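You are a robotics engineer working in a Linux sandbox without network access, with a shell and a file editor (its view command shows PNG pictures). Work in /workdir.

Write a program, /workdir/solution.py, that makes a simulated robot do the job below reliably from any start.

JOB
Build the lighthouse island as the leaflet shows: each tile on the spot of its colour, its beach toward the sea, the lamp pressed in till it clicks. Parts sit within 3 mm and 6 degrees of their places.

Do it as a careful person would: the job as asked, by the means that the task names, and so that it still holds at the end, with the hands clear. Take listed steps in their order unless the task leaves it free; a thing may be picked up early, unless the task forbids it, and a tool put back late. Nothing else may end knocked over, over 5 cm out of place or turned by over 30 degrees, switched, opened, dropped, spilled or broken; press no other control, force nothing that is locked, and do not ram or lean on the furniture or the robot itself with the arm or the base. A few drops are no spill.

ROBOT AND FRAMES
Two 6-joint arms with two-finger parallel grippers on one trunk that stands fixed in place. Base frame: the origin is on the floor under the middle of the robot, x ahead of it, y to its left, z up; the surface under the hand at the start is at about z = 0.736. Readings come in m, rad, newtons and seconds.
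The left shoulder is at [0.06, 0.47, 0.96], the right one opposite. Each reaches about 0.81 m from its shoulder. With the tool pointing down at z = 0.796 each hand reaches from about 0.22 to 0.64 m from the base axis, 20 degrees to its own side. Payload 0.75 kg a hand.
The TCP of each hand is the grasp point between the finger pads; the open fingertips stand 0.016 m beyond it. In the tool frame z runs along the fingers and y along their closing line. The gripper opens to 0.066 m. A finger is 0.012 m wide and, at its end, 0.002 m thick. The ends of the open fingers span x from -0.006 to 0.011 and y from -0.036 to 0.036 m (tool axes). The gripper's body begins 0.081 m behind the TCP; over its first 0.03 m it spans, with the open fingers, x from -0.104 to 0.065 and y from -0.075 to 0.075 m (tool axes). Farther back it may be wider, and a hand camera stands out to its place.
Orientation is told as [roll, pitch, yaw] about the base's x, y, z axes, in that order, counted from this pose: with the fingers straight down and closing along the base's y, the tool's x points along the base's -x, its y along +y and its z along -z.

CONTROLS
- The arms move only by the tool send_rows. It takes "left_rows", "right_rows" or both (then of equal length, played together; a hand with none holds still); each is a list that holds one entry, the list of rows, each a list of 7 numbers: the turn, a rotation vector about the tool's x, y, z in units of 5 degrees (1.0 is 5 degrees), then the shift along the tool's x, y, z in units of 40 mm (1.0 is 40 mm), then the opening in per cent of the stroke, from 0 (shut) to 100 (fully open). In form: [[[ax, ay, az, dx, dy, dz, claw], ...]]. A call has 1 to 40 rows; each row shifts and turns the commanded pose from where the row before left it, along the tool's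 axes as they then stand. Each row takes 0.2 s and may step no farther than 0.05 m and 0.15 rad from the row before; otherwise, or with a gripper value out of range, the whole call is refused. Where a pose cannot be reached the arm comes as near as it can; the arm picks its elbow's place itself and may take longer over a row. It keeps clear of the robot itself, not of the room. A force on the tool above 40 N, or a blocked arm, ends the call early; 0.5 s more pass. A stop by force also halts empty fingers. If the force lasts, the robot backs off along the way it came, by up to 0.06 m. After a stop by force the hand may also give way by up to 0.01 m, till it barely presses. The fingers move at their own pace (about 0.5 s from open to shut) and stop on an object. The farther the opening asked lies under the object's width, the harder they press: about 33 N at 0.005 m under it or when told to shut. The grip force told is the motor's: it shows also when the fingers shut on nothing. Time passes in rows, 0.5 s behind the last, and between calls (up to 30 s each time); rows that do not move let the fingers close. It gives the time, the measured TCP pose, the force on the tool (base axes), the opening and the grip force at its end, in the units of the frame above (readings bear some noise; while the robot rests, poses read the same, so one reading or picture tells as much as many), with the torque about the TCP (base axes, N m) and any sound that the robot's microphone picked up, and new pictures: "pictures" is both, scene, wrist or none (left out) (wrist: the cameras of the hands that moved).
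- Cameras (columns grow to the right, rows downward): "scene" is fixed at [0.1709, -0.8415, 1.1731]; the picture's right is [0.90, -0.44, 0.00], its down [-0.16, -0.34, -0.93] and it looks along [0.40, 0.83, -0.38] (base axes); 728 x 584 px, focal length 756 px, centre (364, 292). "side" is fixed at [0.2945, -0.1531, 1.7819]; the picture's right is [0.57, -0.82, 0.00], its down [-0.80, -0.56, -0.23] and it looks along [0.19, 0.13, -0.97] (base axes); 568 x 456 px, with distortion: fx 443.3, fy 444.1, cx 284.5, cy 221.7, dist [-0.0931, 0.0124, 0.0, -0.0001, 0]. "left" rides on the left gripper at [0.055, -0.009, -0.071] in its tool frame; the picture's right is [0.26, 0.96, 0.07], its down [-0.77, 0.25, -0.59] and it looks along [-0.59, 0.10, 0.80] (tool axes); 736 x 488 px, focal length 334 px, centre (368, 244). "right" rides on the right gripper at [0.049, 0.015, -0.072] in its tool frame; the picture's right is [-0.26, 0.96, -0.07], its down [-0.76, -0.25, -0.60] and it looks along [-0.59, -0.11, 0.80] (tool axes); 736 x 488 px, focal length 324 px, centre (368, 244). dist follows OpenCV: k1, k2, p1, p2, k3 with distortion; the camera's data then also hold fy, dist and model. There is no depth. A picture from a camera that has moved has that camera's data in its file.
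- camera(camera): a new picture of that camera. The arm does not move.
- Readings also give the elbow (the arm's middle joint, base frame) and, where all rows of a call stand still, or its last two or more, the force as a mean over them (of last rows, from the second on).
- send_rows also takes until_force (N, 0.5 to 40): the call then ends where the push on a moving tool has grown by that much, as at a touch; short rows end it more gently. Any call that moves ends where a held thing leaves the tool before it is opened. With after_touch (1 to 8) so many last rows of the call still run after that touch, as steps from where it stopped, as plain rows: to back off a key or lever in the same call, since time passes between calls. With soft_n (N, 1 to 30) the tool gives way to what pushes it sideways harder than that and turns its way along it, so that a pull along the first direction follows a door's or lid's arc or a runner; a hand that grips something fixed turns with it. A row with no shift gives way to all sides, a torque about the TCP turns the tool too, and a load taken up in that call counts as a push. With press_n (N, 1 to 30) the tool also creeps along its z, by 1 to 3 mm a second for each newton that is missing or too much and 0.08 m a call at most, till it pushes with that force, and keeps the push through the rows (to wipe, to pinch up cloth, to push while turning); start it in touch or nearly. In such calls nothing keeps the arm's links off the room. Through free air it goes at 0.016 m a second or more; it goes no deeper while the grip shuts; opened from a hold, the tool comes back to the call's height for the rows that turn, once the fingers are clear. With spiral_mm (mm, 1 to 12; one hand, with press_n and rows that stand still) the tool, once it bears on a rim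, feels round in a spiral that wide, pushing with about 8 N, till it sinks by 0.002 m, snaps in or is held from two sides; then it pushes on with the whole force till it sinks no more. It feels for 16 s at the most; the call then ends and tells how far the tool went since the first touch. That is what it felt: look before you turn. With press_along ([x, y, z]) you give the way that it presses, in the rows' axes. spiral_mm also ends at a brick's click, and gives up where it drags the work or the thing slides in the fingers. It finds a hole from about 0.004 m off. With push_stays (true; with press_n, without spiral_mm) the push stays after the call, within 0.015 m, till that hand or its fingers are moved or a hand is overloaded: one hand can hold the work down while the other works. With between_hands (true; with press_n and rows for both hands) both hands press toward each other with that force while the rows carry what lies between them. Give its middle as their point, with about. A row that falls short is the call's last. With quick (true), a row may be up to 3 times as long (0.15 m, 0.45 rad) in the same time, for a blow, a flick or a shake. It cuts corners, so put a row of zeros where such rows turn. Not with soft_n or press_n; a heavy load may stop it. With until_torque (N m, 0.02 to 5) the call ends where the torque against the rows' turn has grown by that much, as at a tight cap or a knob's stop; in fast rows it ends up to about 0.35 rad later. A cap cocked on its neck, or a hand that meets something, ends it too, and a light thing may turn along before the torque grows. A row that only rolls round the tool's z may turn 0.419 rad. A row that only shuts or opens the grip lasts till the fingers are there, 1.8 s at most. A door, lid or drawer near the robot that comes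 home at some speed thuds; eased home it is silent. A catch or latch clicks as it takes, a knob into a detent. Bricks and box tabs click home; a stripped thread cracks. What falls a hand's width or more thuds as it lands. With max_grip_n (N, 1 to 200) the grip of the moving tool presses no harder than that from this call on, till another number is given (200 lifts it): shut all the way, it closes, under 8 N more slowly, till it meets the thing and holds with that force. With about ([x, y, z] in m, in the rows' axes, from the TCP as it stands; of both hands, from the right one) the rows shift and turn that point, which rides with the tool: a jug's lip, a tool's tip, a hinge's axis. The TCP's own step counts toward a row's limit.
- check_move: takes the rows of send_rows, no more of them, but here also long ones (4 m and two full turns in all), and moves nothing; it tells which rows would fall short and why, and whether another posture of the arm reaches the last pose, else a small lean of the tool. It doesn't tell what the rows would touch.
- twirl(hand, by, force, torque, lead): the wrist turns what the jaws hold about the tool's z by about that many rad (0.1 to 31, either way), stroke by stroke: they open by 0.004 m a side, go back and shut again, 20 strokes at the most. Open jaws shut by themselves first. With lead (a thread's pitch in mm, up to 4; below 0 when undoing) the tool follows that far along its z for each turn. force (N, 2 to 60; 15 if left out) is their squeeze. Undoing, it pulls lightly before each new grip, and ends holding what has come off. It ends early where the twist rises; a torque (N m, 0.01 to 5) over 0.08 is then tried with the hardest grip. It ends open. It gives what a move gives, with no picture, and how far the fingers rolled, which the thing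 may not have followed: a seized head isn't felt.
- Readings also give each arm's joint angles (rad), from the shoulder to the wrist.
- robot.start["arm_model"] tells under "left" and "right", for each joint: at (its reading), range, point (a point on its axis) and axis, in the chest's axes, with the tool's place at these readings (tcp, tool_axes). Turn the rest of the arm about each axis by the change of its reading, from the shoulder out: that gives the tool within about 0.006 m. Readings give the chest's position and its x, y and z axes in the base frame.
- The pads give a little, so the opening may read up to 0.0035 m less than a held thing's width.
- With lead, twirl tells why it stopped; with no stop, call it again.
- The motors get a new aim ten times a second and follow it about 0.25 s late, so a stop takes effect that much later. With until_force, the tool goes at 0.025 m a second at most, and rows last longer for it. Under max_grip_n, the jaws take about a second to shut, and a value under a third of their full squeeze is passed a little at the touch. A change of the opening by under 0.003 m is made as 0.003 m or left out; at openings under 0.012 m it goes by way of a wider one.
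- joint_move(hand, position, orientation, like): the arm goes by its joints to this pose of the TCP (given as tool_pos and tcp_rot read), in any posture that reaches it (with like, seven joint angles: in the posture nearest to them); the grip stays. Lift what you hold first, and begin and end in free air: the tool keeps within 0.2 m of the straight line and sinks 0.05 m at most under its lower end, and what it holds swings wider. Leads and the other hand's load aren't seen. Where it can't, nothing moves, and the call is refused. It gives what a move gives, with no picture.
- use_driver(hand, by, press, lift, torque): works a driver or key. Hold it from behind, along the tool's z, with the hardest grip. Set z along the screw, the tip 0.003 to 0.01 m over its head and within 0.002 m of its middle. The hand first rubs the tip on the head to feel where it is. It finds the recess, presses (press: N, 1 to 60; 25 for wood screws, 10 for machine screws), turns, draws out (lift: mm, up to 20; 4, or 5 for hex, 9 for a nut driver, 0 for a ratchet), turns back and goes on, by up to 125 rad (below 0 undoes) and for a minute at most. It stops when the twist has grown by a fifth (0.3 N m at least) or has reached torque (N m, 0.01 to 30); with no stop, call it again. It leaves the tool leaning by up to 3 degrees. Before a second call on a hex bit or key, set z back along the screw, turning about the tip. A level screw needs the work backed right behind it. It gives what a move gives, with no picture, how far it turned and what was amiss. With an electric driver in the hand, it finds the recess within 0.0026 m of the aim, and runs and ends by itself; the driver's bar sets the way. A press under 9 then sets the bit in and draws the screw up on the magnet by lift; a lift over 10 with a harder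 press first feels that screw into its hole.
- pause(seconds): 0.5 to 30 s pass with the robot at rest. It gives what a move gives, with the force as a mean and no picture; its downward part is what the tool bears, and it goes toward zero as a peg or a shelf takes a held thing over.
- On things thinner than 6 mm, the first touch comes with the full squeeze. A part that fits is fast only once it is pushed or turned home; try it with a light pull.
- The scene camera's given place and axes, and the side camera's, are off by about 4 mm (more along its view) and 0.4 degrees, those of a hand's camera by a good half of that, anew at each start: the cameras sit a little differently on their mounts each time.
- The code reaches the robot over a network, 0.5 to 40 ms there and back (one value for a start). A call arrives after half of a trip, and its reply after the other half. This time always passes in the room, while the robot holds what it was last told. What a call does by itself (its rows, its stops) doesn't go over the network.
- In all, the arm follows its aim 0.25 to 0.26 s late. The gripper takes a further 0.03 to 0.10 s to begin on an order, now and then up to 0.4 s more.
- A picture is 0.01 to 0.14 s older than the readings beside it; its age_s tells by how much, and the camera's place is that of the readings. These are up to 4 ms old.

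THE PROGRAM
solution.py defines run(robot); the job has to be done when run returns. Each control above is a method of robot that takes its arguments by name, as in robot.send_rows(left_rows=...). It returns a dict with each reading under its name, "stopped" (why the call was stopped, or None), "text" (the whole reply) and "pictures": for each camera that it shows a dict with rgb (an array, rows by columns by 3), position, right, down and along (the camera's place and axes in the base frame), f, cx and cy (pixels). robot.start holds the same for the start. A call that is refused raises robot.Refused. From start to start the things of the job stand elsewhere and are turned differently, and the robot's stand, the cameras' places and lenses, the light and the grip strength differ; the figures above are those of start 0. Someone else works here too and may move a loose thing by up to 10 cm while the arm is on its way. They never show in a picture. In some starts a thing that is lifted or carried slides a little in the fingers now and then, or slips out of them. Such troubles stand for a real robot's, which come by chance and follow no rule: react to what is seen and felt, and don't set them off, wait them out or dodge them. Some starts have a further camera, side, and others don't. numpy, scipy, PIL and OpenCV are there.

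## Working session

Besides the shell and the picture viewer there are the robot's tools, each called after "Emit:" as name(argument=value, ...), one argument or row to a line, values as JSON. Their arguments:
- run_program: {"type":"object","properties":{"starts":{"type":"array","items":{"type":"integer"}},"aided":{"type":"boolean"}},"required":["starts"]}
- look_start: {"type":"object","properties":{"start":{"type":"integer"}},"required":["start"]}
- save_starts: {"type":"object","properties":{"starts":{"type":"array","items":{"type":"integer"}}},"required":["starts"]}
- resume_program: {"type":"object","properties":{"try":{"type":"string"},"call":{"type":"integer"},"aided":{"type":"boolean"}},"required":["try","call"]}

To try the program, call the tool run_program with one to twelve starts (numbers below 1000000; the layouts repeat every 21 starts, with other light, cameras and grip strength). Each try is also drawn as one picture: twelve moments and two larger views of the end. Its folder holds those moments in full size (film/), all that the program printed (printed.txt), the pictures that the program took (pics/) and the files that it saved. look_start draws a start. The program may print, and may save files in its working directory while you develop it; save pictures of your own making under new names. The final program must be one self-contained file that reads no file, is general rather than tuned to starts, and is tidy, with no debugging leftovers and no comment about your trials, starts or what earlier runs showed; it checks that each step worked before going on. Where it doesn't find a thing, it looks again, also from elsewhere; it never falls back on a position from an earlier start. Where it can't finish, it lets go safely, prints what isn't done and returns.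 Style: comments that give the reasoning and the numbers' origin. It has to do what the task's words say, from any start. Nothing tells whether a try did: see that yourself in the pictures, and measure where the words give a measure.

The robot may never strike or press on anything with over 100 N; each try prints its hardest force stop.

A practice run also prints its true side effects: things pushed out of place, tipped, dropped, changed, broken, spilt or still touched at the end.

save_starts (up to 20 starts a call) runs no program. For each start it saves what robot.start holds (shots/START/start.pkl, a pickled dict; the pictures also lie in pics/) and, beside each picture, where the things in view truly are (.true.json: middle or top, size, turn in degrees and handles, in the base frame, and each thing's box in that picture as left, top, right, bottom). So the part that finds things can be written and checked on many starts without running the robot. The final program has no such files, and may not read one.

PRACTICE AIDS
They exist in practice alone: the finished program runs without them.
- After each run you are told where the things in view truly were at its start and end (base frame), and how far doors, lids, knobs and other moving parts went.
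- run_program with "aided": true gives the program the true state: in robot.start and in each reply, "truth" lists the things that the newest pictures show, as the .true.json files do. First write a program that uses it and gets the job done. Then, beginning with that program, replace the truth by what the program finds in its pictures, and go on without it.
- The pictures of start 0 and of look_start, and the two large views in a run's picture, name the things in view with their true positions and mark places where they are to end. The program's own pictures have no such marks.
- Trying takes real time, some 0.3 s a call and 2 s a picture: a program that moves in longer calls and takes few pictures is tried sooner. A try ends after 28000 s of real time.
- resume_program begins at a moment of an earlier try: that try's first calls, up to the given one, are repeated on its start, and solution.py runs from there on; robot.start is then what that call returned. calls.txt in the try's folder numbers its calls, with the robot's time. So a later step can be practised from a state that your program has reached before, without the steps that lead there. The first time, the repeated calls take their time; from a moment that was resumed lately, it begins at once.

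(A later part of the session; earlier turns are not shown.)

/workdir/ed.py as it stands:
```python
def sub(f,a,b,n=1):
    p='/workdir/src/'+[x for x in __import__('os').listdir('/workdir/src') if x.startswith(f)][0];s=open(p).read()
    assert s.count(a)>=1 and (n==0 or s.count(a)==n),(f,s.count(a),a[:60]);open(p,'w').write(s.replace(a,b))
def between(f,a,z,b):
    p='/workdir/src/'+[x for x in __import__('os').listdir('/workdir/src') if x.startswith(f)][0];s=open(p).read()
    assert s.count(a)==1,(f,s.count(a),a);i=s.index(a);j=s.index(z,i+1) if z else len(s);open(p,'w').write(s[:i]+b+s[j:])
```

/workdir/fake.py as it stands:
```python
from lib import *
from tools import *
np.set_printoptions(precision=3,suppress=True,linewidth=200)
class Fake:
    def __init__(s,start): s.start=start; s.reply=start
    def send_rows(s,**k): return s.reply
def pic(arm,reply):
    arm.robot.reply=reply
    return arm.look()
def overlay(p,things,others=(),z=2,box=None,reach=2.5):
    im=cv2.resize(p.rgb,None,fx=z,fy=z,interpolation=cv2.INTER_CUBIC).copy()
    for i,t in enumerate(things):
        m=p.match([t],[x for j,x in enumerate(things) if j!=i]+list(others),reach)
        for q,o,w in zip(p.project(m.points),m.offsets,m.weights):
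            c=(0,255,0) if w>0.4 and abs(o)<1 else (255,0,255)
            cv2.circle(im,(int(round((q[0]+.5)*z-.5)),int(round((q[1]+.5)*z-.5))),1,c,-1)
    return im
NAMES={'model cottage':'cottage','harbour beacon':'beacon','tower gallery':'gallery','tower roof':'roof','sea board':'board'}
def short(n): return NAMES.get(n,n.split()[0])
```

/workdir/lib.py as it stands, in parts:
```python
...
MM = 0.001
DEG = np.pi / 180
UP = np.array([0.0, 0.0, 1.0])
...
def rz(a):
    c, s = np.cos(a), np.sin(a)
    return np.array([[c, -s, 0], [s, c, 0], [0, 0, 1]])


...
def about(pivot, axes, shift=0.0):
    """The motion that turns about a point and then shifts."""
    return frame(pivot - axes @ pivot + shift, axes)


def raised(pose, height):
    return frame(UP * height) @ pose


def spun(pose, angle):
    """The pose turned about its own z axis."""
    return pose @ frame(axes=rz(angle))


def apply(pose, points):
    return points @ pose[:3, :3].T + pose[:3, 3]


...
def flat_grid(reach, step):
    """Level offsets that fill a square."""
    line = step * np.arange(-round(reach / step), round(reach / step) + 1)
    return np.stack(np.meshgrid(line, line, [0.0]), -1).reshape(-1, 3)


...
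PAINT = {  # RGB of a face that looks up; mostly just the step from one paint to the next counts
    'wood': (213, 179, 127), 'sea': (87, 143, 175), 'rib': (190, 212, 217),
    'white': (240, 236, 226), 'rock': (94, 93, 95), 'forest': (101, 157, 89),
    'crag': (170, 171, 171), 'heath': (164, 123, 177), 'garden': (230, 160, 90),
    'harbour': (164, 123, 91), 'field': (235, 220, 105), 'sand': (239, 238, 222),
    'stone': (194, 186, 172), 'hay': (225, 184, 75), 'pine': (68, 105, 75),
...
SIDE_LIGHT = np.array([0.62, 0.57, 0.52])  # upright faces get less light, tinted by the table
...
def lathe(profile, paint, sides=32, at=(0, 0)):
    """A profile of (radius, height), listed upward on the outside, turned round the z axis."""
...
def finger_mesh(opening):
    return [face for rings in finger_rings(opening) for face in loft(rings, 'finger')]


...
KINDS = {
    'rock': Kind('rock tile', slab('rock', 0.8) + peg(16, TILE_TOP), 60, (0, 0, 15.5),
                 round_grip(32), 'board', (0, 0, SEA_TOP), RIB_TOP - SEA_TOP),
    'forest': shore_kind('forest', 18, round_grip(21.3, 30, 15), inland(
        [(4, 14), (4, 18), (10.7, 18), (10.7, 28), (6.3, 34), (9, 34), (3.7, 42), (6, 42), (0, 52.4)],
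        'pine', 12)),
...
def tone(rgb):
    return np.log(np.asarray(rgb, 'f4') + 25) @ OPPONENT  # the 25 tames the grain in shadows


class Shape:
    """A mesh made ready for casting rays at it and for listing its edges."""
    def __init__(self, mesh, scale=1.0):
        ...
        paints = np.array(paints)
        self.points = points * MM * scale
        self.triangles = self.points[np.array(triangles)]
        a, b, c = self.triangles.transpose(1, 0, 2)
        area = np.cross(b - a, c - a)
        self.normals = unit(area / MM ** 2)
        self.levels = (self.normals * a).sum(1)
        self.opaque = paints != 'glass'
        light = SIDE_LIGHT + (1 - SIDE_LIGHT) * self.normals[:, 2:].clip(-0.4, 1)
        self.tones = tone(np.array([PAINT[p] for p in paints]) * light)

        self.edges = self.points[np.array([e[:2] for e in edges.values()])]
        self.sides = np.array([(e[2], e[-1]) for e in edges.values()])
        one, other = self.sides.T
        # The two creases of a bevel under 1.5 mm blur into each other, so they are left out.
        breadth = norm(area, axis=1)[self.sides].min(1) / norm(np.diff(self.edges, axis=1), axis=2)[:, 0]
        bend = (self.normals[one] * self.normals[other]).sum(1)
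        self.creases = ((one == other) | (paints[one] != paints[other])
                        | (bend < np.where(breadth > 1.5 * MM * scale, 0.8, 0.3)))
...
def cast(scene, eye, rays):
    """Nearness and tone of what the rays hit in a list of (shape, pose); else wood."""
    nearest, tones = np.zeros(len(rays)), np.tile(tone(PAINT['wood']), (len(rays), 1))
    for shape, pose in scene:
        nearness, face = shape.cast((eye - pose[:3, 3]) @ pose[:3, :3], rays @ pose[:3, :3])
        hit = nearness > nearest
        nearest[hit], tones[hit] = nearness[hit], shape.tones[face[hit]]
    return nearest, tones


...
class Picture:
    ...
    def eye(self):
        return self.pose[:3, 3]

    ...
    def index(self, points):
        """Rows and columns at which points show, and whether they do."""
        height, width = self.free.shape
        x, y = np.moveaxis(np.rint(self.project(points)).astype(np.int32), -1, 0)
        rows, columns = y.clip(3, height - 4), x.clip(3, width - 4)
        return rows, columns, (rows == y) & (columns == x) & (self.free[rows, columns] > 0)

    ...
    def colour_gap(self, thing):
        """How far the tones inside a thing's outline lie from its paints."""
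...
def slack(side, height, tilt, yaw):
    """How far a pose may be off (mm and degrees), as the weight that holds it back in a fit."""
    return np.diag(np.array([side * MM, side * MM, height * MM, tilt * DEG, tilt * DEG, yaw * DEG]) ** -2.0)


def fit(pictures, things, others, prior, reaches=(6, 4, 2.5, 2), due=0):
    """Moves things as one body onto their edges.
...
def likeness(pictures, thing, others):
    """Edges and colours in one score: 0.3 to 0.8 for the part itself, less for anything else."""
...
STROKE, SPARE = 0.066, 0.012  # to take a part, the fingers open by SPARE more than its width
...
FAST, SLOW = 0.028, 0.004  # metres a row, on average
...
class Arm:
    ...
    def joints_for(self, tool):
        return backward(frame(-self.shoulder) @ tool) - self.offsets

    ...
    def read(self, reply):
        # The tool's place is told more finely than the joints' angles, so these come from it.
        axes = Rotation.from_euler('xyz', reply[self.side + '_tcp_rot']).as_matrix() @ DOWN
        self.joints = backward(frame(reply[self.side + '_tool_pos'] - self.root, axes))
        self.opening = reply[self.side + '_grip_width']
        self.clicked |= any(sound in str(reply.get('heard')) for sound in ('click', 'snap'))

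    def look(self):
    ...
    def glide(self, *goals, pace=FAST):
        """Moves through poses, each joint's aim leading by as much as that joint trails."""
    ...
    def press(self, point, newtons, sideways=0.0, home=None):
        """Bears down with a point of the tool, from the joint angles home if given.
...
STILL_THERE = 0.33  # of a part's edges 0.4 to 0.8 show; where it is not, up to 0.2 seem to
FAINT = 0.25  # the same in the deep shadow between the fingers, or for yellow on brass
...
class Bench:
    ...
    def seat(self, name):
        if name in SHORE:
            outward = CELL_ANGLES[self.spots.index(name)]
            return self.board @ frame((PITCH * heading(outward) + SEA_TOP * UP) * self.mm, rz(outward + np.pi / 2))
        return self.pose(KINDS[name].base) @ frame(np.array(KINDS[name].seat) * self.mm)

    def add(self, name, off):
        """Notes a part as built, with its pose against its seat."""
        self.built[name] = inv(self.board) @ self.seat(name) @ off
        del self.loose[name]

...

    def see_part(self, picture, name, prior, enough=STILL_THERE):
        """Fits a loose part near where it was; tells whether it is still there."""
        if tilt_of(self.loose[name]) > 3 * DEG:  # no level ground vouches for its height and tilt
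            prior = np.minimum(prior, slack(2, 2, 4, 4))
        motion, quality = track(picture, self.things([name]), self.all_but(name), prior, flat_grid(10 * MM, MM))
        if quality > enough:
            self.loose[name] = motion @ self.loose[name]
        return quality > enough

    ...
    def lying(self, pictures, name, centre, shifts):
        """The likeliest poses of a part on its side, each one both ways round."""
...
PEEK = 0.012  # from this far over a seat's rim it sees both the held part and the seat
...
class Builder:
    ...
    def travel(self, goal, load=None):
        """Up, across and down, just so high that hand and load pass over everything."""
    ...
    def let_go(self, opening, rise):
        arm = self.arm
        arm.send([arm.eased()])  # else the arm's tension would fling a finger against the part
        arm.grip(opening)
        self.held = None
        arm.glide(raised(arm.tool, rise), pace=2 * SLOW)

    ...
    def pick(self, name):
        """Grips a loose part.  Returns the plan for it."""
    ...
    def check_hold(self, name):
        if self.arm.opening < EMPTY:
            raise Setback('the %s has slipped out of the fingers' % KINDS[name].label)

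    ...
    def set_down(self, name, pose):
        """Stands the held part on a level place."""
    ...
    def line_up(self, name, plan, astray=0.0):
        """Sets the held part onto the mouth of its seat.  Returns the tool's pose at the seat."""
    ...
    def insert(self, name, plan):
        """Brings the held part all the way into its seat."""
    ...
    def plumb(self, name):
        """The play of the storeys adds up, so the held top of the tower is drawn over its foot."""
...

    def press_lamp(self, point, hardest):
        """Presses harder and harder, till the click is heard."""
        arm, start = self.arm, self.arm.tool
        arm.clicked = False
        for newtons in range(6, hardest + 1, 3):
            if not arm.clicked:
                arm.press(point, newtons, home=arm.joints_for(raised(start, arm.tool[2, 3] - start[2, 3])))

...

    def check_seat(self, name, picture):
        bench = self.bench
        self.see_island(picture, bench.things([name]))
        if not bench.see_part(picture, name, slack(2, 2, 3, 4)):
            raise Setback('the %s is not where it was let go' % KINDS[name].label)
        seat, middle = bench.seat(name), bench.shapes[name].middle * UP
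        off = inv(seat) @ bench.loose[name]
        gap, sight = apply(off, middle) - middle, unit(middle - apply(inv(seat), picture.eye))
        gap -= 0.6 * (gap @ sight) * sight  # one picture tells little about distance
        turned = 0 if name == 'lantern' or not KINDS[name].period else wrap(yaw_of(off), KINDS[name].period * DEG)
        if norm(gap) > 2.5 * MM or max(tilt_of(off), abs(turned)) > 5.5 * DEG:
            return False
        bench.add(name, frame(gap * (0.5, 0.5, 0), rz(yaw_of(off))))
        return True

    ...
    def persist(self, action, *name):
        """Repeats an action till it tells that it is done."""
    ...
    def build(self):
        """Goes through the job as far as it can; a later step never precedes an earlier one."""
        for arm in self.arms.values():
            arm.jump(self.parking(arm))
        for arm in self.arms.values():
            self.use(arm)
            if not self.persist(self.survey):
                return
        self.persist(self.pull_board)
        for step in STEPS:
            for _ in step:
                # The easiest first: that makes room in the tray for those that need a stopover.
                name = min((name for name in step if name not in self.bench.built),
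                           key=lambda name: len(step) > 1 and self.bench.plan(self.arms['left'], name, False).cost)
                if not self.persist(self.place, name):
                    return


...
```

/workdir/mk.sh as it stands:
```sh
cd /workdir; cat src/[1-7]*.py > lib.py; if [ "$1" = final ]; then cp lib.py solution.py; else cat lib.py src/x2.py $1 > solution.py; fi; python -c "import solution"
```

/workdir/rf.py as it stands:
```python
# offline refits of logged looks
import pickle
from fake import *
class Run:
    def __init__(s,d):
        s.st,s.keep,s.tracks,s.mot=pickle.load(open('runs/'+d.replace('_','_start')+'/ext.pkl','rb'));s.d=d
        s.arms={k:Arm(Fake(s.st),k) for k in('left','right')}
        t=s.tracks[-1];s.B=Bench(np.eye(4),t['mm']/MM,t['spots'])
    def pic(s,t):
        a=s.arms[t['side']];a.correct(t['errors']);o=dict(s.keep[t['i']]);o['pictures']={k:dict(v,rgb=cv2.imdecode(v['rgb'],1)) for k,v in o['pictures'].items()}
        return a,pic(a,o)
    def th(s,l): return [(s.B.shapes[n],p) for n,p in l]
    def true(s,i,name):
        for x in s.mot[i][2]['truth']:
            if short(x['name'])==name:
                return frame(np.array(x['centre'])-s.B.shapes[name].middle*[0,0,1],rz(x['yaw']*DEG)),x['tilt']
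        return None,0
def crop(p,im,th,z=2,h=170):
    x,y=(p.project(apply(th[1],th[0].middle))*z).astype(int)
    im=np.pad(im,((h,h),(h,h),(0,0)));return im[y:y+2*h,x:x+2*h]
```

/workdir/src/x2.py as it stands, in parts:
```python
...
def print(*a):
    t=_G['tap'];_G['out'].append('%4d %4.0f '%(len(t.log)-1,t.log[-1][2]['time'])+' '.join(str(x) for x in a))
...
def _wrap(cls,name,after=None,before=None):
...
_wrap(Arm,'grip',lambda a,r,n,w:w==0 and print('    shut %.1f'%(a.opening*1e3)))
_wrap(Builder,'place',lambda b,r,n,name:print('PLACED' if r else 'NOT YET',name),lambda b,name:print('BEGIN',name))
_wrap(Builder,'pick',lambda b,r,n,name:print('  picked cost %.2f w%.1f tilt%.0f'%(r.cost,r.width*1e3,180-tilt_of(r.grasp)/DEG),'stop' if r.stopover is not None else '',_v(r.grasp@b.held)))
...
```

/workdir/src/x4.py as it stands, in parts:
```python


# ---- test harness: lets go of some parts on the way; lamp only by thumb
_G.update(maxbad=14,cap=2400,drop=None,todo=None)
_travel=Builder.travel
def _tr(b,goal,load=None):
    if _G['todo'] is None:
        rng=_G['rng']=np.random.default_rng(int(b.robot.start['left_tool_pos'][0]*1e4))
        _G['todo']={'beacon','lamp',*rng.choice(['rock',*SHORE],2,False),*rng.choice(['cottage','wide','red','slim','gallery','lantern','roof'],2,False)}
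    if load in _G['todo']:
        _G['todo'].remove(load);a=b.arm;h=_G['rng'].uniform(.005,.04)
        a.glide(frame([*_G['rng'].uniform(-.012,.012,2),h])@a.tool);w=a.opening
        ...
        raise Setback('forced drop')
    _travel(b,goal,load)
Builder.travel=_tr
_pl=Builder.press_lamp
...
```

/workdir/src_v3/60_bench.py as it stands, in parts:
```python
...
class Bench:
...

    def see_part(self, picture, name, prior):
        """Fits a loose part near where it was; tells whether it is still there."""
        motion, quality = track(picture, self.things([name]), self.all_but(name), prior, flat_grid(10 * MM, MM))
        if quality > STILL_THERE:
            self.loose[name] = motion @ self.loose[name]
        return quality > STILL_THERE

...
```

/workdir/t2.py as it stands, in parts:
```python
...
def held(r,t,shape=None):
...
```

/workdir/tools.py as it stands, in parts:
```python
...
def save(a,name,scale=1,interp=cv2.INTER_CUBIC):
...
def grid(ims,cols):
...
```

```bash
cd /workdir && cp -r src src_v4 && cat ed.py && python - <<'E'
from ed import *
between('70','    def press_lamp(','    def check_seat(','''    def press_lamp(self, foot):
        """Presses the held lamp harder and harder, till the click is heard.  It can jam in its
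        short socket under any force, so it is twisted to and fro meanwhile."""
        arm, start = self.arm, self.arm.tool
        for i, newtons in enumerate(np.linspace(6, 27, 15)):  # a push fit takes 25 N at most
            if arm.clicked:
                return
            twist = about(apply(start, foot), rz(8 * DEG * np.sin(i * np.pi / 2)), (arm.tool - start)[2, 3] * UP)
            arm.press(foot, newtons, home=arm.joints_for(twist @ start))

    def carry(self, name, plan):
        """Brings the gripped part to its seat, or to a stopover.  Tells whether it was the seat."""
        arm, bench = self.arm, self.bench
        arm.glide(raised(arm.tool, 0.018), pace=2 * SLOW)
        arm.clicked = False
        self.check_hold(name)
        if plan.stopover is not None:
            self.set_down(name, spun(plan.stopover, plan.spin))
            return False
        rim = 22 if name == 'lantern' else KINDS[name].depth  # the glass goes over the lamp
        self.travel(raised(spun(bench.seat(name), plan.spin) @ inv(self.held), rim * bench.mm + PEEK), name)
        if name == 'lamp':
            self.line_up(name, plan)
        else:
            self.insert(name, plan)
        if name in ('gallery', 'lantern', 'roof'):
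            self.plumb(name)
        return True

    def place(self, name):
        """Works a part toward its seat.  Tells whether it sits there."""
        plan = self.pick(name)
        if not self.carry(name, plan):
            return False
        self.bench.loose[name] = self.arm.tool @ self.held
        self.let_go(plan.width + 0.8 * SPARE, 0.035)
        return self.check_seat(name, self.arm.look())

    def fit_lamp(self, name):
        """The same for the lamp, which counts as fitted only once it has clicked."""
        bench = self.bench
        if not self.arm.clicked:
            plan = self.pick(name)
            # Once in its socket it is only gripped anew: lifted, it might take the gallery along.
            if norm((bench.loose[name] - bench.seat(name))[:3, 3]) > 8 * MM and not self.carry(name, plan):
                return False
            foot, self.held, bench.loose[name] = self.held[:3, 3], None, bench.seat(name)
            self.press_lamp(foot)
            self.let_go(plan.width + 0.8 * SPARE, 0.035)
        if self.arm.clicked:
            bench.add(name, np.eye(4))
        return self.arm.clicked

''')
sub('70',"if not self.persist(self.place, name):","if not self.persist(self.fit_lamp if name == 'lamp' else self.place, name):")
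sub('60','''    def see_part(self, picture, name, prior, enough=STILL_THERE):
        """Fits a loose part near where it was; tells whether it is still there."""
''','''    def see_part(self, picture, name, prior):
        """Fits a loose part near where it was; tells whether it is still there."""
        enough = FAINT if name == 'lamp' else STILL_THERE
''')
s=open('src/x2.py').read()
s=s.replace("_wrap(Builder,'place',lambda","for _n in ('place','fit_lamp'): _wrap(Builder,_n,lambda")
open('src/x2.py','w').write(s)
s=open('src/x4.py').read()
open('src/x4.py','w').write(s[:s.index('_pl=')])
E
awk '/BEGIN beacon/{f=1} f' runs/015_start11/dbg.txt | cut -c1-190 | head -60
```

```text
def sub(f,a,b,n=1):
    p='/workdir/src/'+[x for x in __import__('os').listdir('/workdir/src') if x.startswith(f)][0];s=open(p).read()
    assert s.count(a)>=1 and (n==0 or s.count(a)==n),(f,s.count(a),a[:60]);open(p,'w').write(s.replace(a,b))
def between(f,a,z,b):
    p='/workdir/src/'+[x for x in __import__('os').listdir('/workdir/src') if x.startswith(f)][0];s=open(p).read()
    assert s.count(a)==1,(f,s.count(a),a);i=s.index(a);j=s.index(z,i+1) if z else len(s);open(p,'w').write(s[:i]+b+s[j:])
 279  592 BEGIN beacon
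 282  603     see_part beacon q0.90 n56 [-0.1  1.  -0.7  0.  -0.1 -2.7]
 284  607     see_part beacon q0.68 n87 [ 0.4 -0.4 -0.1  0.  -0.1  0.1]
 284  607     poise 0 [ 0.1  0.2  0.9 -0.4  0.4] -> [ 0.1  0.2  0.9 -0.4  0.4]
 285  608     shut 12.1
 285  608   picked cost 0.10 w13.5 tilt15  [-0.4  0.1 -0.6  0.3  0.3 -0. ]
 289  615     shut 0.0
 289  615   DROPPED beacon 12 [([0.649, 0.313, 0.755], 90)]
 289  615 setback: forced drop
 293  620   SEARCH ['beacon']
 302  642     like 0.54 [635.3 317.4 753.2] tilt 88
 302  642 BEGIN beacon
 304  656 !! {'stopped': 'stopped in row 30 (left hand): the force on the tool passed its limit at 40 N (the readings are from after the stop); the commanded pose is now the measured one', '
 304  656 setback: the left arm stopped: stopped in row 30 (left hand): the force on the tool passed its limit at 40 N (the readings are from after the stop); the commanded pose is now the m
 308  661 BEGIN beacon
 311  668     see_part beacon q0.79 n66 [-0.2  0.1 -0.5 -0.8 -0.9 -1.2]
 313  672     see_part beacon q0.72 n80 [-0.2  0.1 -0.1 -0.9 -0.6 -0.1]
 318  678 !! {'stopped': 'stopped in row 3 (left hand): the force on the tool passed its limit at 40 N (the readings are from after the stop); the commanded pose is now the measured one', 's
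 318  678 setback: the left arm stopped: stopped in row 3 (left hand): the force on the tool passed its limit at 40 N (the readings are from after the stop); the commanded pose is now the me
 322  684 BEGIN beacon
 325  691     see_part beacon q0.80 n73 [ 0.1 -0.2 -0.3 -0.4 -0.6  0.2]
 327  695     see_part beacon q0.72 n84 [-0.2  0.2  0.1 -0.1 -0.2 -0.2]
 333  702 !! {'stopped': 'stopped in row 3 (left hand): the force on the tool passed its limit at 40 N (the readings are from after the stop); the commanded pose is now the measured one', 's
 333  702 setback: the left arm stopped: stopped in row 3 (left hand): the force on the tool passed its limit at 40 N (the readings are from after the stop); the commanded pose is now the me
 337  707 BEGIN beacon
 340  715     see_part beacon q0.80 n75 [ 0.4 -0.2 -0.1  0.3 -0.3  0.2]
 342  718     see_part beacon q0.68 n78 [-0.2  0.   0.3 -0.1 -0.  -0.1]
 348  725 !! {'stopped': 'stopped in row 2 (left hand): the force on the tool passed its limit at 40 N (the readings are from after the stop); the commanded pose is now the measured one', 's
 348  725 setback: the left arm stopped: stopped in row 2 (left hand): the force on the tool passed its limit at 40 N (the readings are from after the stop); the commanded pose is now the me
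 352  730 BEGIN beacon
 355  738     see_part beacon q0.78 n74 [ 0.1  0.  -0.   0.2 -0.2  0.3]
 357  741     see_part beacon q0.71 n80 [ 0.1  0.1 -0.   0.   0.  -0.4]
 362  747 !! {'stopped': 'stopped in row 3 (left hand): the force on the tool passed its limit at 40 N (the readings are from after the stop); the commanded pose is now the measured one', 's
 362  747 setback: the left arm stopped: stopped in row 3 (left hand): the force on the tool passed its limit at 40 N (the readings are from after the stop); the commanded pose is now the me
 366  752 BEGIN beacon
 369  760     see_part beacon q0.75 n76 [-0.2  0.2 -0.   0.3 -0.3  0.2]
 371  763     see_part beacon q0.71 n88 [ 0.3 -0.1 -0.2  0.1 -0.  -0.2]
 377  770 !! {'stopped': 'stopped in row 3 (left hand): the force on the tool passed its limit at 45 N (the readings are from after the stop); the commanded pose is now the measured one', 's
 377  770 setback: the left arm stopped: stopped in row 3 (left hand): the force on the tool passed its limit at 45 N (the readings are from after the stop); the commanded pose is now the me
 381  776 BEGIN beacon
 384  783     see_part beacon q0.77 n76 [-0.2  0.1  0.1 -0.1 -0.2  0.1]
 386  786     see_part beacon q0.69 n83 [ 0.5 -0.   0.2 -0.5 -0.3 -0.2]
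 391  792 !! {'stopped': 'stopped in row 3 (left hand): the force on the tool passed its limit at 40 N (the readings are from after the stop); the commanded pose is now the measured one', 's
 391  792 setback: the left arm stopped: stopped in row 3 (left hand): the force on the tool passed its limit at 40 N (the readings are from after the stop); the commanded pose is now the me
 396  805 Not in place: beacon, cottage, wide storey, red storey, slim storey, gallery, lamp, lantern glass, roof
```

```bash
cd /workdir && ls runs/015_start11/film; python - <<'E'
import cv2,glob,numpy as np
f=sorted(glob.glob('runs/015_start11/film/*'))
a=cv2.imread(f[-2]);b=cv2.imread('runs/015_start11/o0313_beacon.jpg');c=cv2.imread('runs/015_start11/film.png')
print(a.shape,c.shape)
a=cv2.resize(a,(736,int(736*a.shape[0]/a.shape[1])));b=cv2.resize(b,(736,a.shape[0]))
cv2.imwrite('tmp/a.png',np.hstack([a,b]))
E
```

```text
00_0s.png
01_25s.png
02_67s.png
03_95s.png
04_148s.png
05_189s.png
06_249s.png
07_310s.png
08_396s.png
09_500s.png
10_656s.png
11_805s.png
(400, 640, 3) (1000, 1280, 3)
```

View /workdir/tmp/a.png

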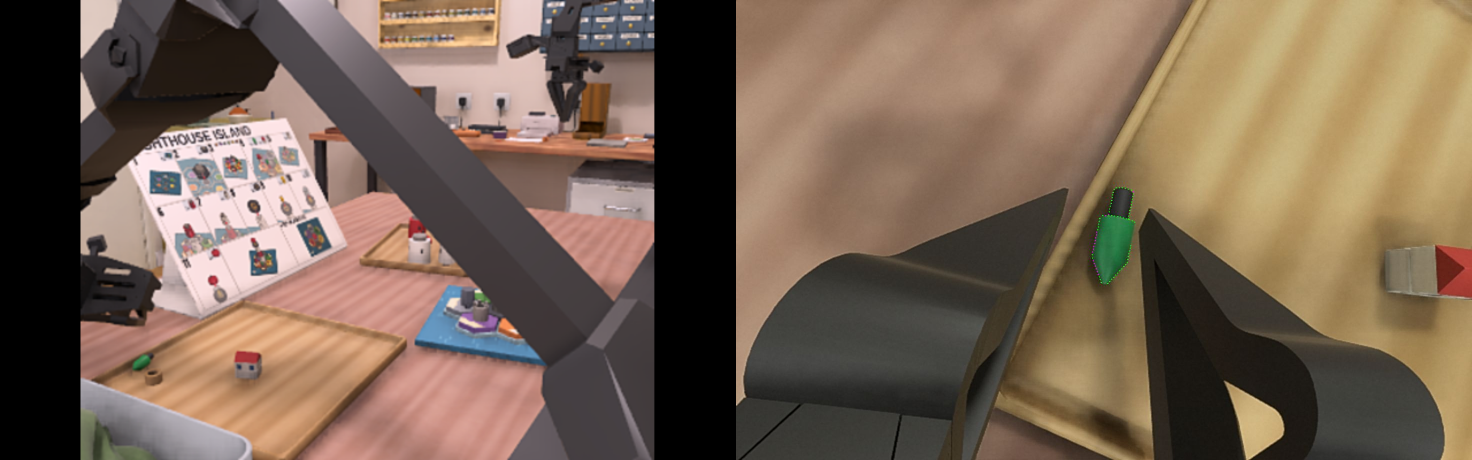

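```bash
cd /workdir && export OMP_NUM_THREADS=1; grep -h "picked cost" runs/01[345]_*/dbg.txt | awk '{print $5}' | sort -n | tail -12 | tr '\n' ' '; for s in 7 18; do echo; awk '/BEGIN lamp/{f=1} f' runs/015_start$s/dbg.txt | cut -c1-130 | head -24; done; cat > t15.py <<'E'
from rf import *
ims=[]
for d in ('015_7','015_18'):
    R=Run(d);L=[t for t in R.tracks if t['things'][0][0]=='lamp'];t=L[1];print(t['things'][0][1][:3,3])
    for i in [i for i in sorted(R.keep) if i>t['i']][:4]:
        ims.append(R.pic(dict(t,i=i))[1].rgb)
save(grid(ims,2),'a',.9)
E
python t15.py
```

```text
1.31 1.33 1.34 1.37 1.37 1.39 1.76 7.64 7.90 9.20 20.43 20.52 
 573 1193 BEGIN lamp
 576 1203     see_part lamp q0.61 n73 [-0.3 -0.5  0.3  0.  -0.  -0.1]
 578 1207     see_part lamp q0.57 n101 [-0.1 -0.4 -0.   0.   0.   0.2]
 578 1207     poise 0 [0.  0.1 0.4 0.6 0.1] -> [0.  0.1 0.4 0.6 0.1]
 579 1208     shut 12.2
 579 1208   picked cost 0.07 w13.6 tilt10  [-0.5  0.2 -0.5  0.   0.2  0. ]
 583 1215     shut 0.0
 583 1215   DROPPED lamp 35 []
 583 1215 setback: forced drop
 587 1221   SEARCH ['lamp']
 612 1296 setback: not to be seen: lamp
 615 1308 BEGIN lamp
 618 1313     see_part lamp q0.01 n72 [ 0.1 -0.   0.   0.   0.  -0. ]
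 618 1313     UNSEEN
 618 1313   SEARCH ['lamp']
 643 1389     like 0.18 [305.7 -94.2 772.5] tilt 89
 643 1389     like 0.23 [305.5 -94.7 772.9] tilt 87
 643 1389 setback: not to be seen: lamp
 646 1400 BEGIN lamp
 649 1406     see_part lamp q0.00 n72 [ 0.3 -0.2  0.   0.   0.   0. ]
 649 1406     UNSEEN
 649 1406   SEARCH ['lamp']
 674 1481     like 0.24 [307.2 -93.8 770.4] tilt 88
 674 1481 setback: not to be seen: lamp

 489  995 BEGIN lamp
 492 1003     see_part lamp q0.64 n72 [-1.6  0.2 -0.4  0.   0.   0.1]
 494 1007     see_part lamp q0.58 n101 [ 0.1  0.4 -0.3  0.  -0.   0. ]
 494 1007     poise 0 [ 1.1 -0.5  1.   0.   0.3] -> [ 1.1 -0.5  1.   0.   0.3]
 495 1008     shut 11.9
 495 1008   picked cost 0.16 w13.2 tilt10  [ 0.4 -0.6 -0.8  0.   0.3  0. ]
 499 1015     shut 0.0
 499 1015   DROPPED lamp 29 []
 499 1015 setback: forced drop
 503 1021   SEARCH ['lamp']
 528 1096 setback: not to be seen: lamp
 531 1106 BEGIN lamp
 534 1112     see_part lamp q0.00 n71 [ 0.3  0.   0.  -0.   0.   0. ]
 534 1112     UNSEEN
 534 1112   SEARCH ['lamp']
 559 1188 setback: not to be seen: lamp
 562 1198 BEGIN lamp
 565 1204     see_part lamp q0.00 n71 [-0.3  0.  -0.  -0.  -0.  -0. ]
 565 1204     UNSEEN
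 565 1204   SEARCH ['lamp']
 590 1280 setback: not to be seen: lamp
 593 1291 BEGIN lamp
 596 1296     see_part lamp q0.00 n72 [ 0.3  0.1  0.  -0.   0.  -0. ]
 596 1296     UNSEEN
[ 0.508 -0.287  0.744]
[ 0.43  -0.357  0.746]
```

View /workdir/tmp/a.png

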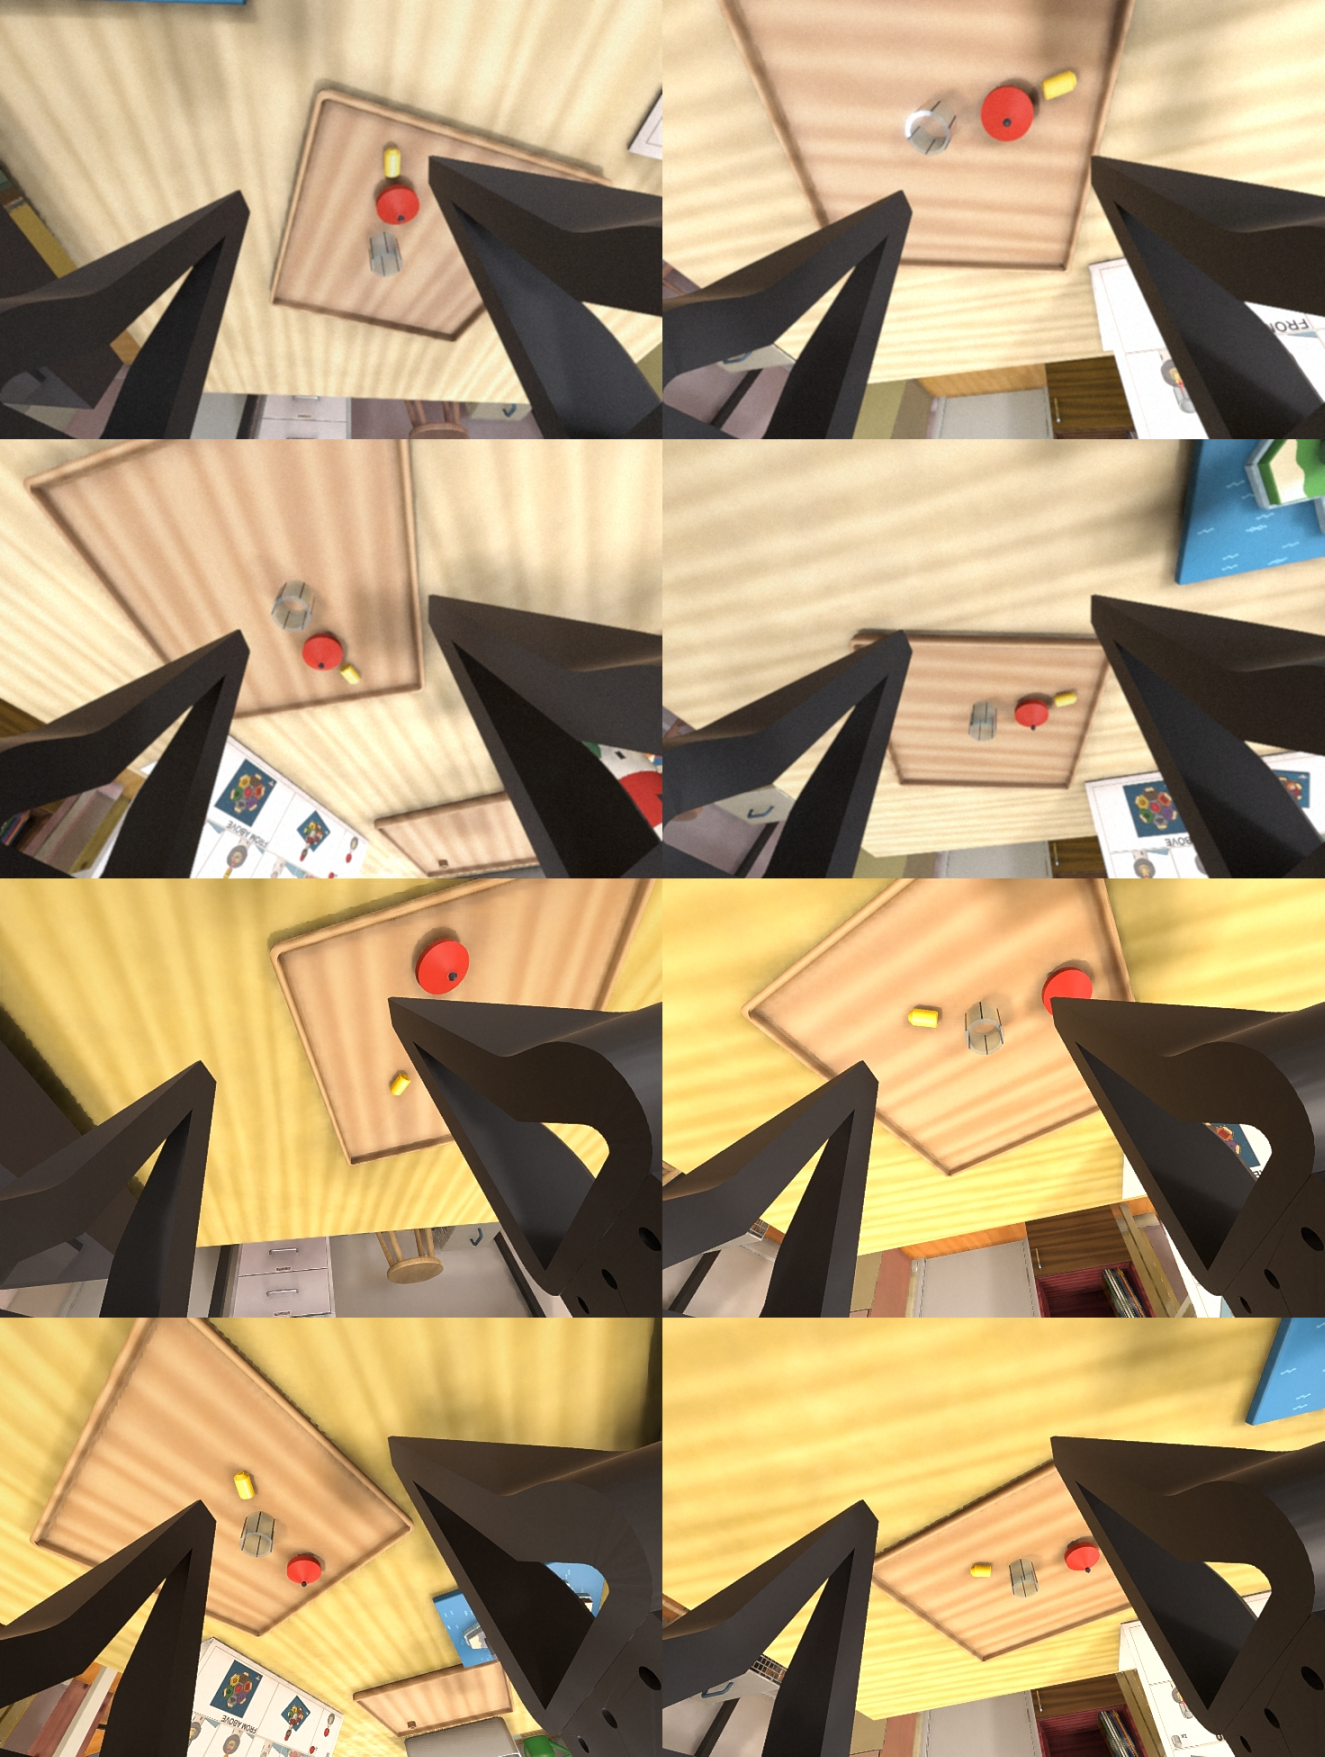

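```bash
cd /workdir && export OMP_NUM_THREADS=1; grep -n "def fit_lamp\|def thumb\|enough = " src/*.py; sh mk.sh; cat > t15.py <<'E'
from rf import *
import lib,time
for d in ('015_7','015_18'):
    R=Run(d);L=[t for t in R.tracks if t['things'][0][0]=='lamp'];t=L[1];c=t['things'][0][1][:3,3].copy()
    P=[R.pic(dict(t,i=i))[1] for i in [i for i in sorted(R.keep) if i>t['i']][:4]]
    B=R.B;sh=B.shapes['lamp'];others=R.th(t['others'])
    for r in (.2,.08):
        shifts=flat_grid(r,3*MM);t0=time.time()
        for pose in B.lying(P,'lamp',c,shifts):
            m,q=fit(P,[(sh,pose)],others,slack(5,5,15,15),(6,5,3,2));p=m@pose
            print(d,r,apply(pose,sh.middle)*1e3,'%.2f %.2f'%(q,likeness(P,(sh,p),others)),np.array([x.colour_gap((sh,p)) for x in P]))
E
python t15.py
```

```text
src/60_bench.py:137:        enough = FAINT if name == 'lamp' else STILL_THERE
src/70_job.py:303:    def fit_lamp(self, name):
015_7 0.2 [ 540.744 -241.583  750.95 ] 0.20 0.01 [0.6   0.459 0.535 0.44 ]
015_7 0.2 [ 540.744 -241.583  750.95 ] 0.18 -0.08 [0.628 0.444 0.558 0.458]
015_7 0.2 [ 696.744 -412.583  750.95 ] 0.11 -0.26 [1.    0.754 0.765 0.762]
015_7 0.2 [ 696.744 -412.583  750.95 ] 0.11 -0.26 [1.    0.771 0.751 0.769]
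015_7 0.2 [ 549.744 -472.583  750.95 ] 0.19 -0.14 [0.768 0.775 1.    1.   ]
015_7 0.2 [ 549.744 -472.583  750.95 ] 0.13 -0.23 [0.738 0.734 1.    1.   ]
015_7 0.2 [ 585.744 -481.583  750.95 ] 0.19 -0.19 [0.763 0.776 0.759 1.   ]
015_7 0.2 [ 585.744 -481.583  750.95 ] 0.11 -0.24 [0.735 0.726 0.712 1.   ]
015_7 0.2 [ 687.744 -454.583  750.95 ] 0.13 -0.25 [0.758 1.    0.753 0.761]
015_7 0.2 [ 687.744 -454.583  750.95 ] 0.15 -0.20 [0.759 1.    0.746 0.762]
015_7 0.08 [ 540.744 -241.583  750.95 ] 0.20 0.01 [0.6   0.459 0.535 0.44 ]
015_7 0.08 [ 540.744 -241.583  750.95 ] 0.18 -0.08 [0.628 0.444 0.558 0.458]
015_7 0.08 [ 540.744 -283.583  750.95 ] 0.25 -0.21 [0.98  1.036 0.972 0.9  ]
015_7 0.08 [ 540.744 -283.583  750.95 ] 0.27 -0.40 [1.066 1.061 0.98  0.961]
015_7 0.08 [ 528.744 -244.583  750.95 ] 0.11 -0.22 [0.734 0.641 0.707 0.589]
015_7 0.08 [ 528.744 -244.583  750.95 ] 0.09 -0.21 [0.74  0.637 0.666 0.51 ]
015_7 0.08 [ 543.744 -253.583  750.95 ] 0.17 -0.17 [0.674 0.652 0.685 0.593]
015_7 0.08 [ 543.744 -253.583  750.95 ] 0.19 -0.14 [0.729 0.663 0.685 0.579]
015_7 0.08 [ 552.744 -262.583  750.95 ] 0.25 -0.26 [0.8   0.873 0.935 0.789]
015_7 0.08 [ 552.744 -262.583  750.95 ] 0.16 -0.32 [0.808 0.896 0.99  0.805]
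015_18 0.2 [ 490.462 -405.079  752.948] 0.29 0.03 [0.516 0.49  0.494 0.491]
015_18 0.2 [ 490.462 -405.079  752.948] 0.22 -0.04 [0.534 0.504 0.459 0.502]
015_18 0.2 [ 493.462 -417.079  752.948] 0.27 0.01 [0.553 0.543 0.454 0.52 ]
015_18 0.2 [ 493.462 -417.079  752.948] 0.20 -0.05 [0.585 0.559 0.508 0.542]
015_18 0.2 [ 625.462 -210.079  752.948] 0.23 -0.01 [1.    1.    0.556 1.   ]
015_18 0.2 [ 625.462 -210.079  752.948] 0.11 -0.15 [1.    1.    0.543 1.   ]
015_18 0.2 [ 502.462 -291.079  752.948] 0.47 -0.49 [1.091 1.029 0.998 0.957]
015_18 0.2 [ 502.462 -291.079  752.948] 0.32 -0.51 [1.071 1.059 1.053 1.041]
015_18 0.2 [ 568.462 -225.079  752.948] 0.29 0.01 [1.    1.    0.558 1.   ]
015_18 0.2 [ 568.462 -225.079  752.948] 0.08 -0.18 [1.   1.   0.54 1.  ]
015_18 0.08 [ 490.462 -405.079  752.948] 0.29 0.03 [0.516 0.49  0.494 0.491]
015_18 0.08 [ 490.462 -405.079  752.948] 0.22 -0.04 [0.534 0.504 0.459 0.502]
015_18 0.08 [ 493.462 -417.079  752.948] 0.27 0.01 [0.553 0.543 0.454 0.52 ]
015_18 0.08 [ 493.462 -417.079  752.948] 0.20 -0.05 [0.585 0.559 0.508 0.542]
015_18 0.08 [ 502.462 -291.079  752.948] 0.47 -0.49 [1.091 1.029 0.998 0.957]
015_18 0.08 [ 502.462 -291.079  752.948] 0.32 -0.51 [1.071 1.059 1.053 1.041]
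015_18 0.08 [ 502.462 -402.079  752.948] 0.21 -0.07 [0.521 0.522 0.535 0.565]
015_18 0.08 [ 502.462 -402.079  752.948] 0.21 -0.06 [0.587 0.578 0.564 0.573]
015_18 0.08 [ 400.462 -279.079  752.948] 0.26 -0.04 [0.631 1.    0.571 1.   ]
015_18 0.08 [ 400.462 -279.079  752.948] 0.20 -0.13 [0.642 1.    0.576 1.   ]
```

```bash
cd /workdir && export OMP_NUM_THREADS=1; cat > t15.py <<'E'
from rf import *
import lib,time
ims=[]
for d in ('015_7','015_18'):
    R=Run(d);L=[t for t in R.tracks if t['things'][0][0]=='lamp'];t=L[1];c=t['things'][0][1][:3,3].copy()
    P=[R.pic(dict(t,i=i))[1] for i in [i for i in sorted(R.keep) if i>t['i']][:8]]
    B=R.B;sh=B.shapes['lamp'];others=R.th(t['others'])
    for Q in (P[:4],P[4:]):
        pose=next(B.lying(Q,'lamp',c,flat_grid(.12,3*MM)))
        m,q=fit(Q,[(sh,pose)],others,slack(5,5,15,15),(6,5,3,2));p=m@pose;print(q,likeness(Q,(sh,p),others),apply(p,sh.middle))
        ims+=[crop(x,overlay(x,[(sh,p)],others,4),(sh,p),4,130) for x in Q]
save(grid(ims,4),'a',1)
E
python t15.py
```

```text
0.2039998 0.00891267749904201 [ 0.54  -0.242  0.752]
0.24036531 0.02527633396486241 [ 0.542 -0.242  0.752]
0.28793606 0.031591374871672025 [ 0.493 -0.406  0.749]
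0.2785881 0.05210988565460612 [ 0.49  -0.408  0.752]
```

View /workdir/tmp/a.png

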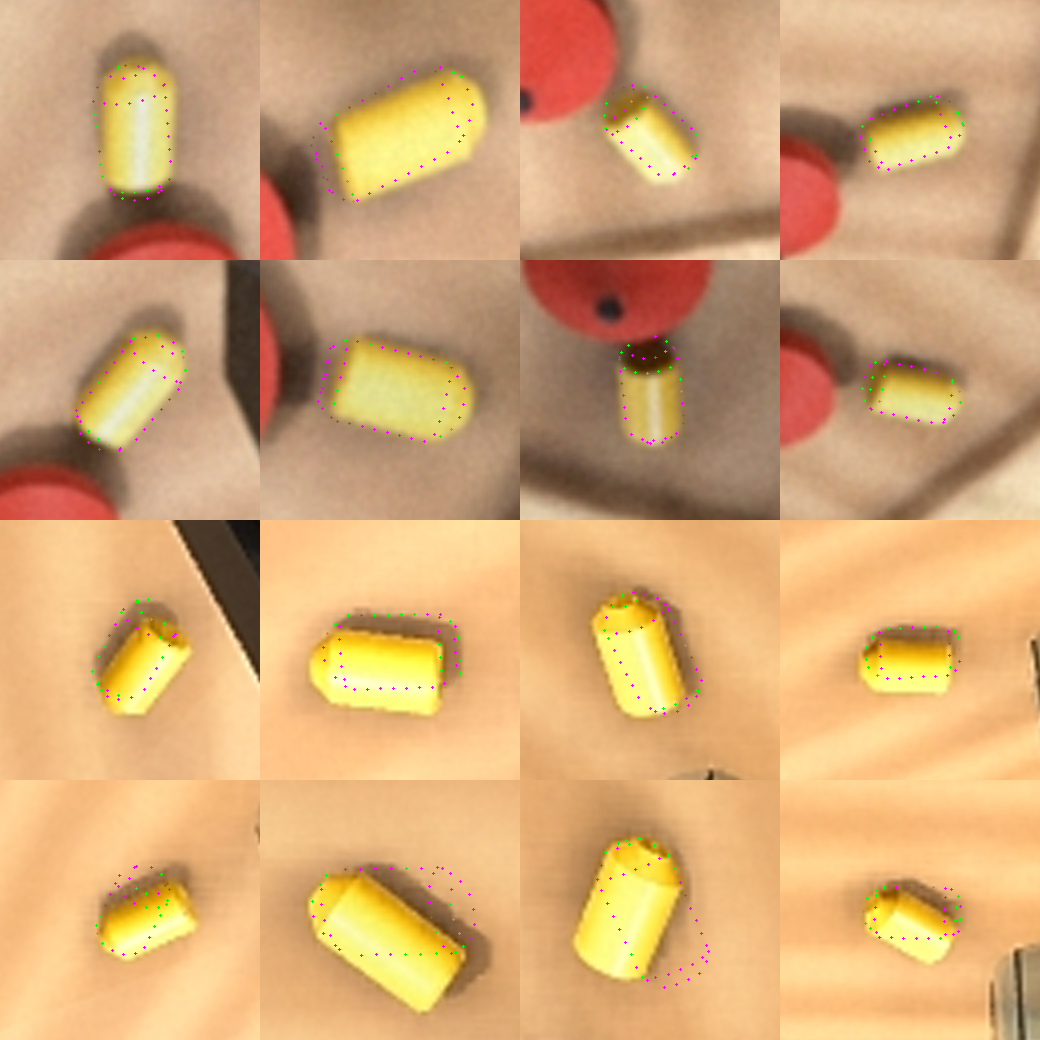

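```bash
cd /workdir && export OMP_NUM_THREADS=1; python - <<'E'
from ed import *
sub('30','''        light = SIDE_LIGHT + (1 - SIDE_LIGHT) * self.normals[:, 2:].clip(-0.4, 1)
        self.tones = tone(np.array([PAINT[p] for p in paints]) * light)
''','''        self.colours = np.array([PAINT[p] for p in paints])
''')
sub('30','''        nearest[hit], tones[hit] = nearness[hit], shape.tones[face[hit]]
''','''        light = SIDE_LIGHT + np.outer((shape.normals[face[hit]] @ pose[2, :3]).clip(-0.4, 1), 1 - SIDE_LIGHT)
        nearest[hit], tones[hit] = nearness[hit], tone(shape.colours[face[hit]] * light)
''')
E
sh mk.sh; python t15.py; cat > t16.py <<'E'
from rf import *
import glob
D=[]
for d in ['013_%d'%i for i in (0,1,2,4,5,6,8,9)]+['014_%d'%i for i in (10,12,13,14,15,16,17,19)]:
    R=Run(d)
    for k,t in enumerate([t for t in R.tracks if t['things'][0][0]=='lamp'][:3]):
        a,p=R.pic(t);o=[]
        if t['who']=='see_held': p.free[:]=1;o=[(Shape(finger_mesh(a.opening+1.5*MM)),a.tool)]+R.th([x for x in t['others'] if x[0]=='gallery'])
        D.append((k,p,t['m']@t['things'][0][1],o,t['mm']/MM,t['prior']))
for d in ('015_7','015_18'):
    R=Run(d);t=[t for t in R.tracks if t['things'][0][0]=='lamp'][1];c=t['things'][0][1][:3,3].copy();sh=R.B.shapes['lamp']
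    P=[R.pic(dict(t,i=i))[1] for i in [i for i in sorted(R.keep) if i>t['i']][:12]]
    pose=next(R.B.lying(P,'lamp',c,flat_grid(.09,3*MM)));pose=max(((fit(P,[(sh,x)],[],slack(5,5,15,15),(6,5,3,2)),x) for x in (pose,about(apply(pose,sh.middle),rz(np.pi))@pose)),key=lambda x:x[0][1]);pose=pose[0][0]@pose[1]
    D+=[(3,p,pose,[],t['mm']/MM,slack(1,1,2,2)) for p in P]
def ev(x):
    r0,h0,r,h1,r2,h2=x;mesh=lathe([(0,0),(r-r0,0),(r,h0),(r,h1)] if r0 else [(0,0),(r,0),(r,h1)],'lamp',20)+lathe([(r,h1),(r2,h2),(0,h2)],'glow',20)
    S={};Q=[[],[],[],[]]
    for k,p,pose,o,s,pr in D:
        if s not in S: S[s]=Shape(mesh,s)
        m,q=fit([p],[(S[s],pose)],o,pr,(4,2.5,2));Q[k].append((q,((m@pose)-pose)[2,3]*1e3))
    print(x,np.array([np.mean(q,0) for q in Q]).T.ravel(),flush=True)
for x in [(2,2.6,6.5,20.4,3,24),(0,0,6.5,20.4,3,24),(.8,.8,6.5,20.4,3,24),(0,0,6.5,19,3,23),(0,0,6.5,20,3,24),(0,0,6.5,18,3,22),(.8,.8,6.5,19,3,23),(0,0,6.3,20,3,24),(0,0,6.7,19,3,23),(1.2,1.2,6.5,20,3,24)]: ev(x)
E
python t16.py
```

```text
0.26621056 0.03254129808711605 [ 0.541 -0.241  0.753]
0.28165144 0.055530100313635096 [ 0.542 -0.24   0.751]
0.3568546 0.12058498539031975 [ 0.495 -0.408  0.754]
0.32856685 0.13720767440294593 [ 0.495 -0.407  0.751]
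(2, 2.6, 6.5, 20.4, 3, 24) [ 0.577  0.561  0.377  0.312  0.012 -0.085 -0.047 -0.006]
(0, 0, 6.5, 20.4, 3, 24) [ 0.533  0.516  0.326  0.231 -0.05  -0.113 -0.086  0.05 ]
(0.8, 0.8, 6.5, 20.4, 3, 24) [ 0.538  0.536  0.352  0.247 -0.051 -0.119 -0.121  0.048]
(0, 0, 6.5, 19, 3, 23) [ 0.568  0.557  0.352  0.216 -0.024  0.168  0.541  0.051]
(0, 0, 6.5, 20, 3, 24) [ 0.532  0.522  0.327  0.231 -0.07  -0.076 -0.001  0.044]
(0, 0, 6.5, 18, 3, 22) [0.568 0.46  0.262 0.207 0.141 0.254 0.607 0.065]
(0.8, 0.8, 6.5, 19, 3, 23) [0.581 0.584 0.372 0.223 0.018 0.168 0.556 0.049]
(0, 0, 6.3, 20, 3, 24) [0.506 0.523 0.324 0.234 0.039 0.056 0.112 0.029]
(0, 0, 6.7, 19, 3, 23) [ 0.535  0.472  0.348  0.212 -0.275  0.069  0.414  0.077]
(1.2, 1.2, 6.5, 20, 3, 24) [ 0.558  0.544  0.361  0.24  -0.109 -0.072 -0.065  0.039]
```

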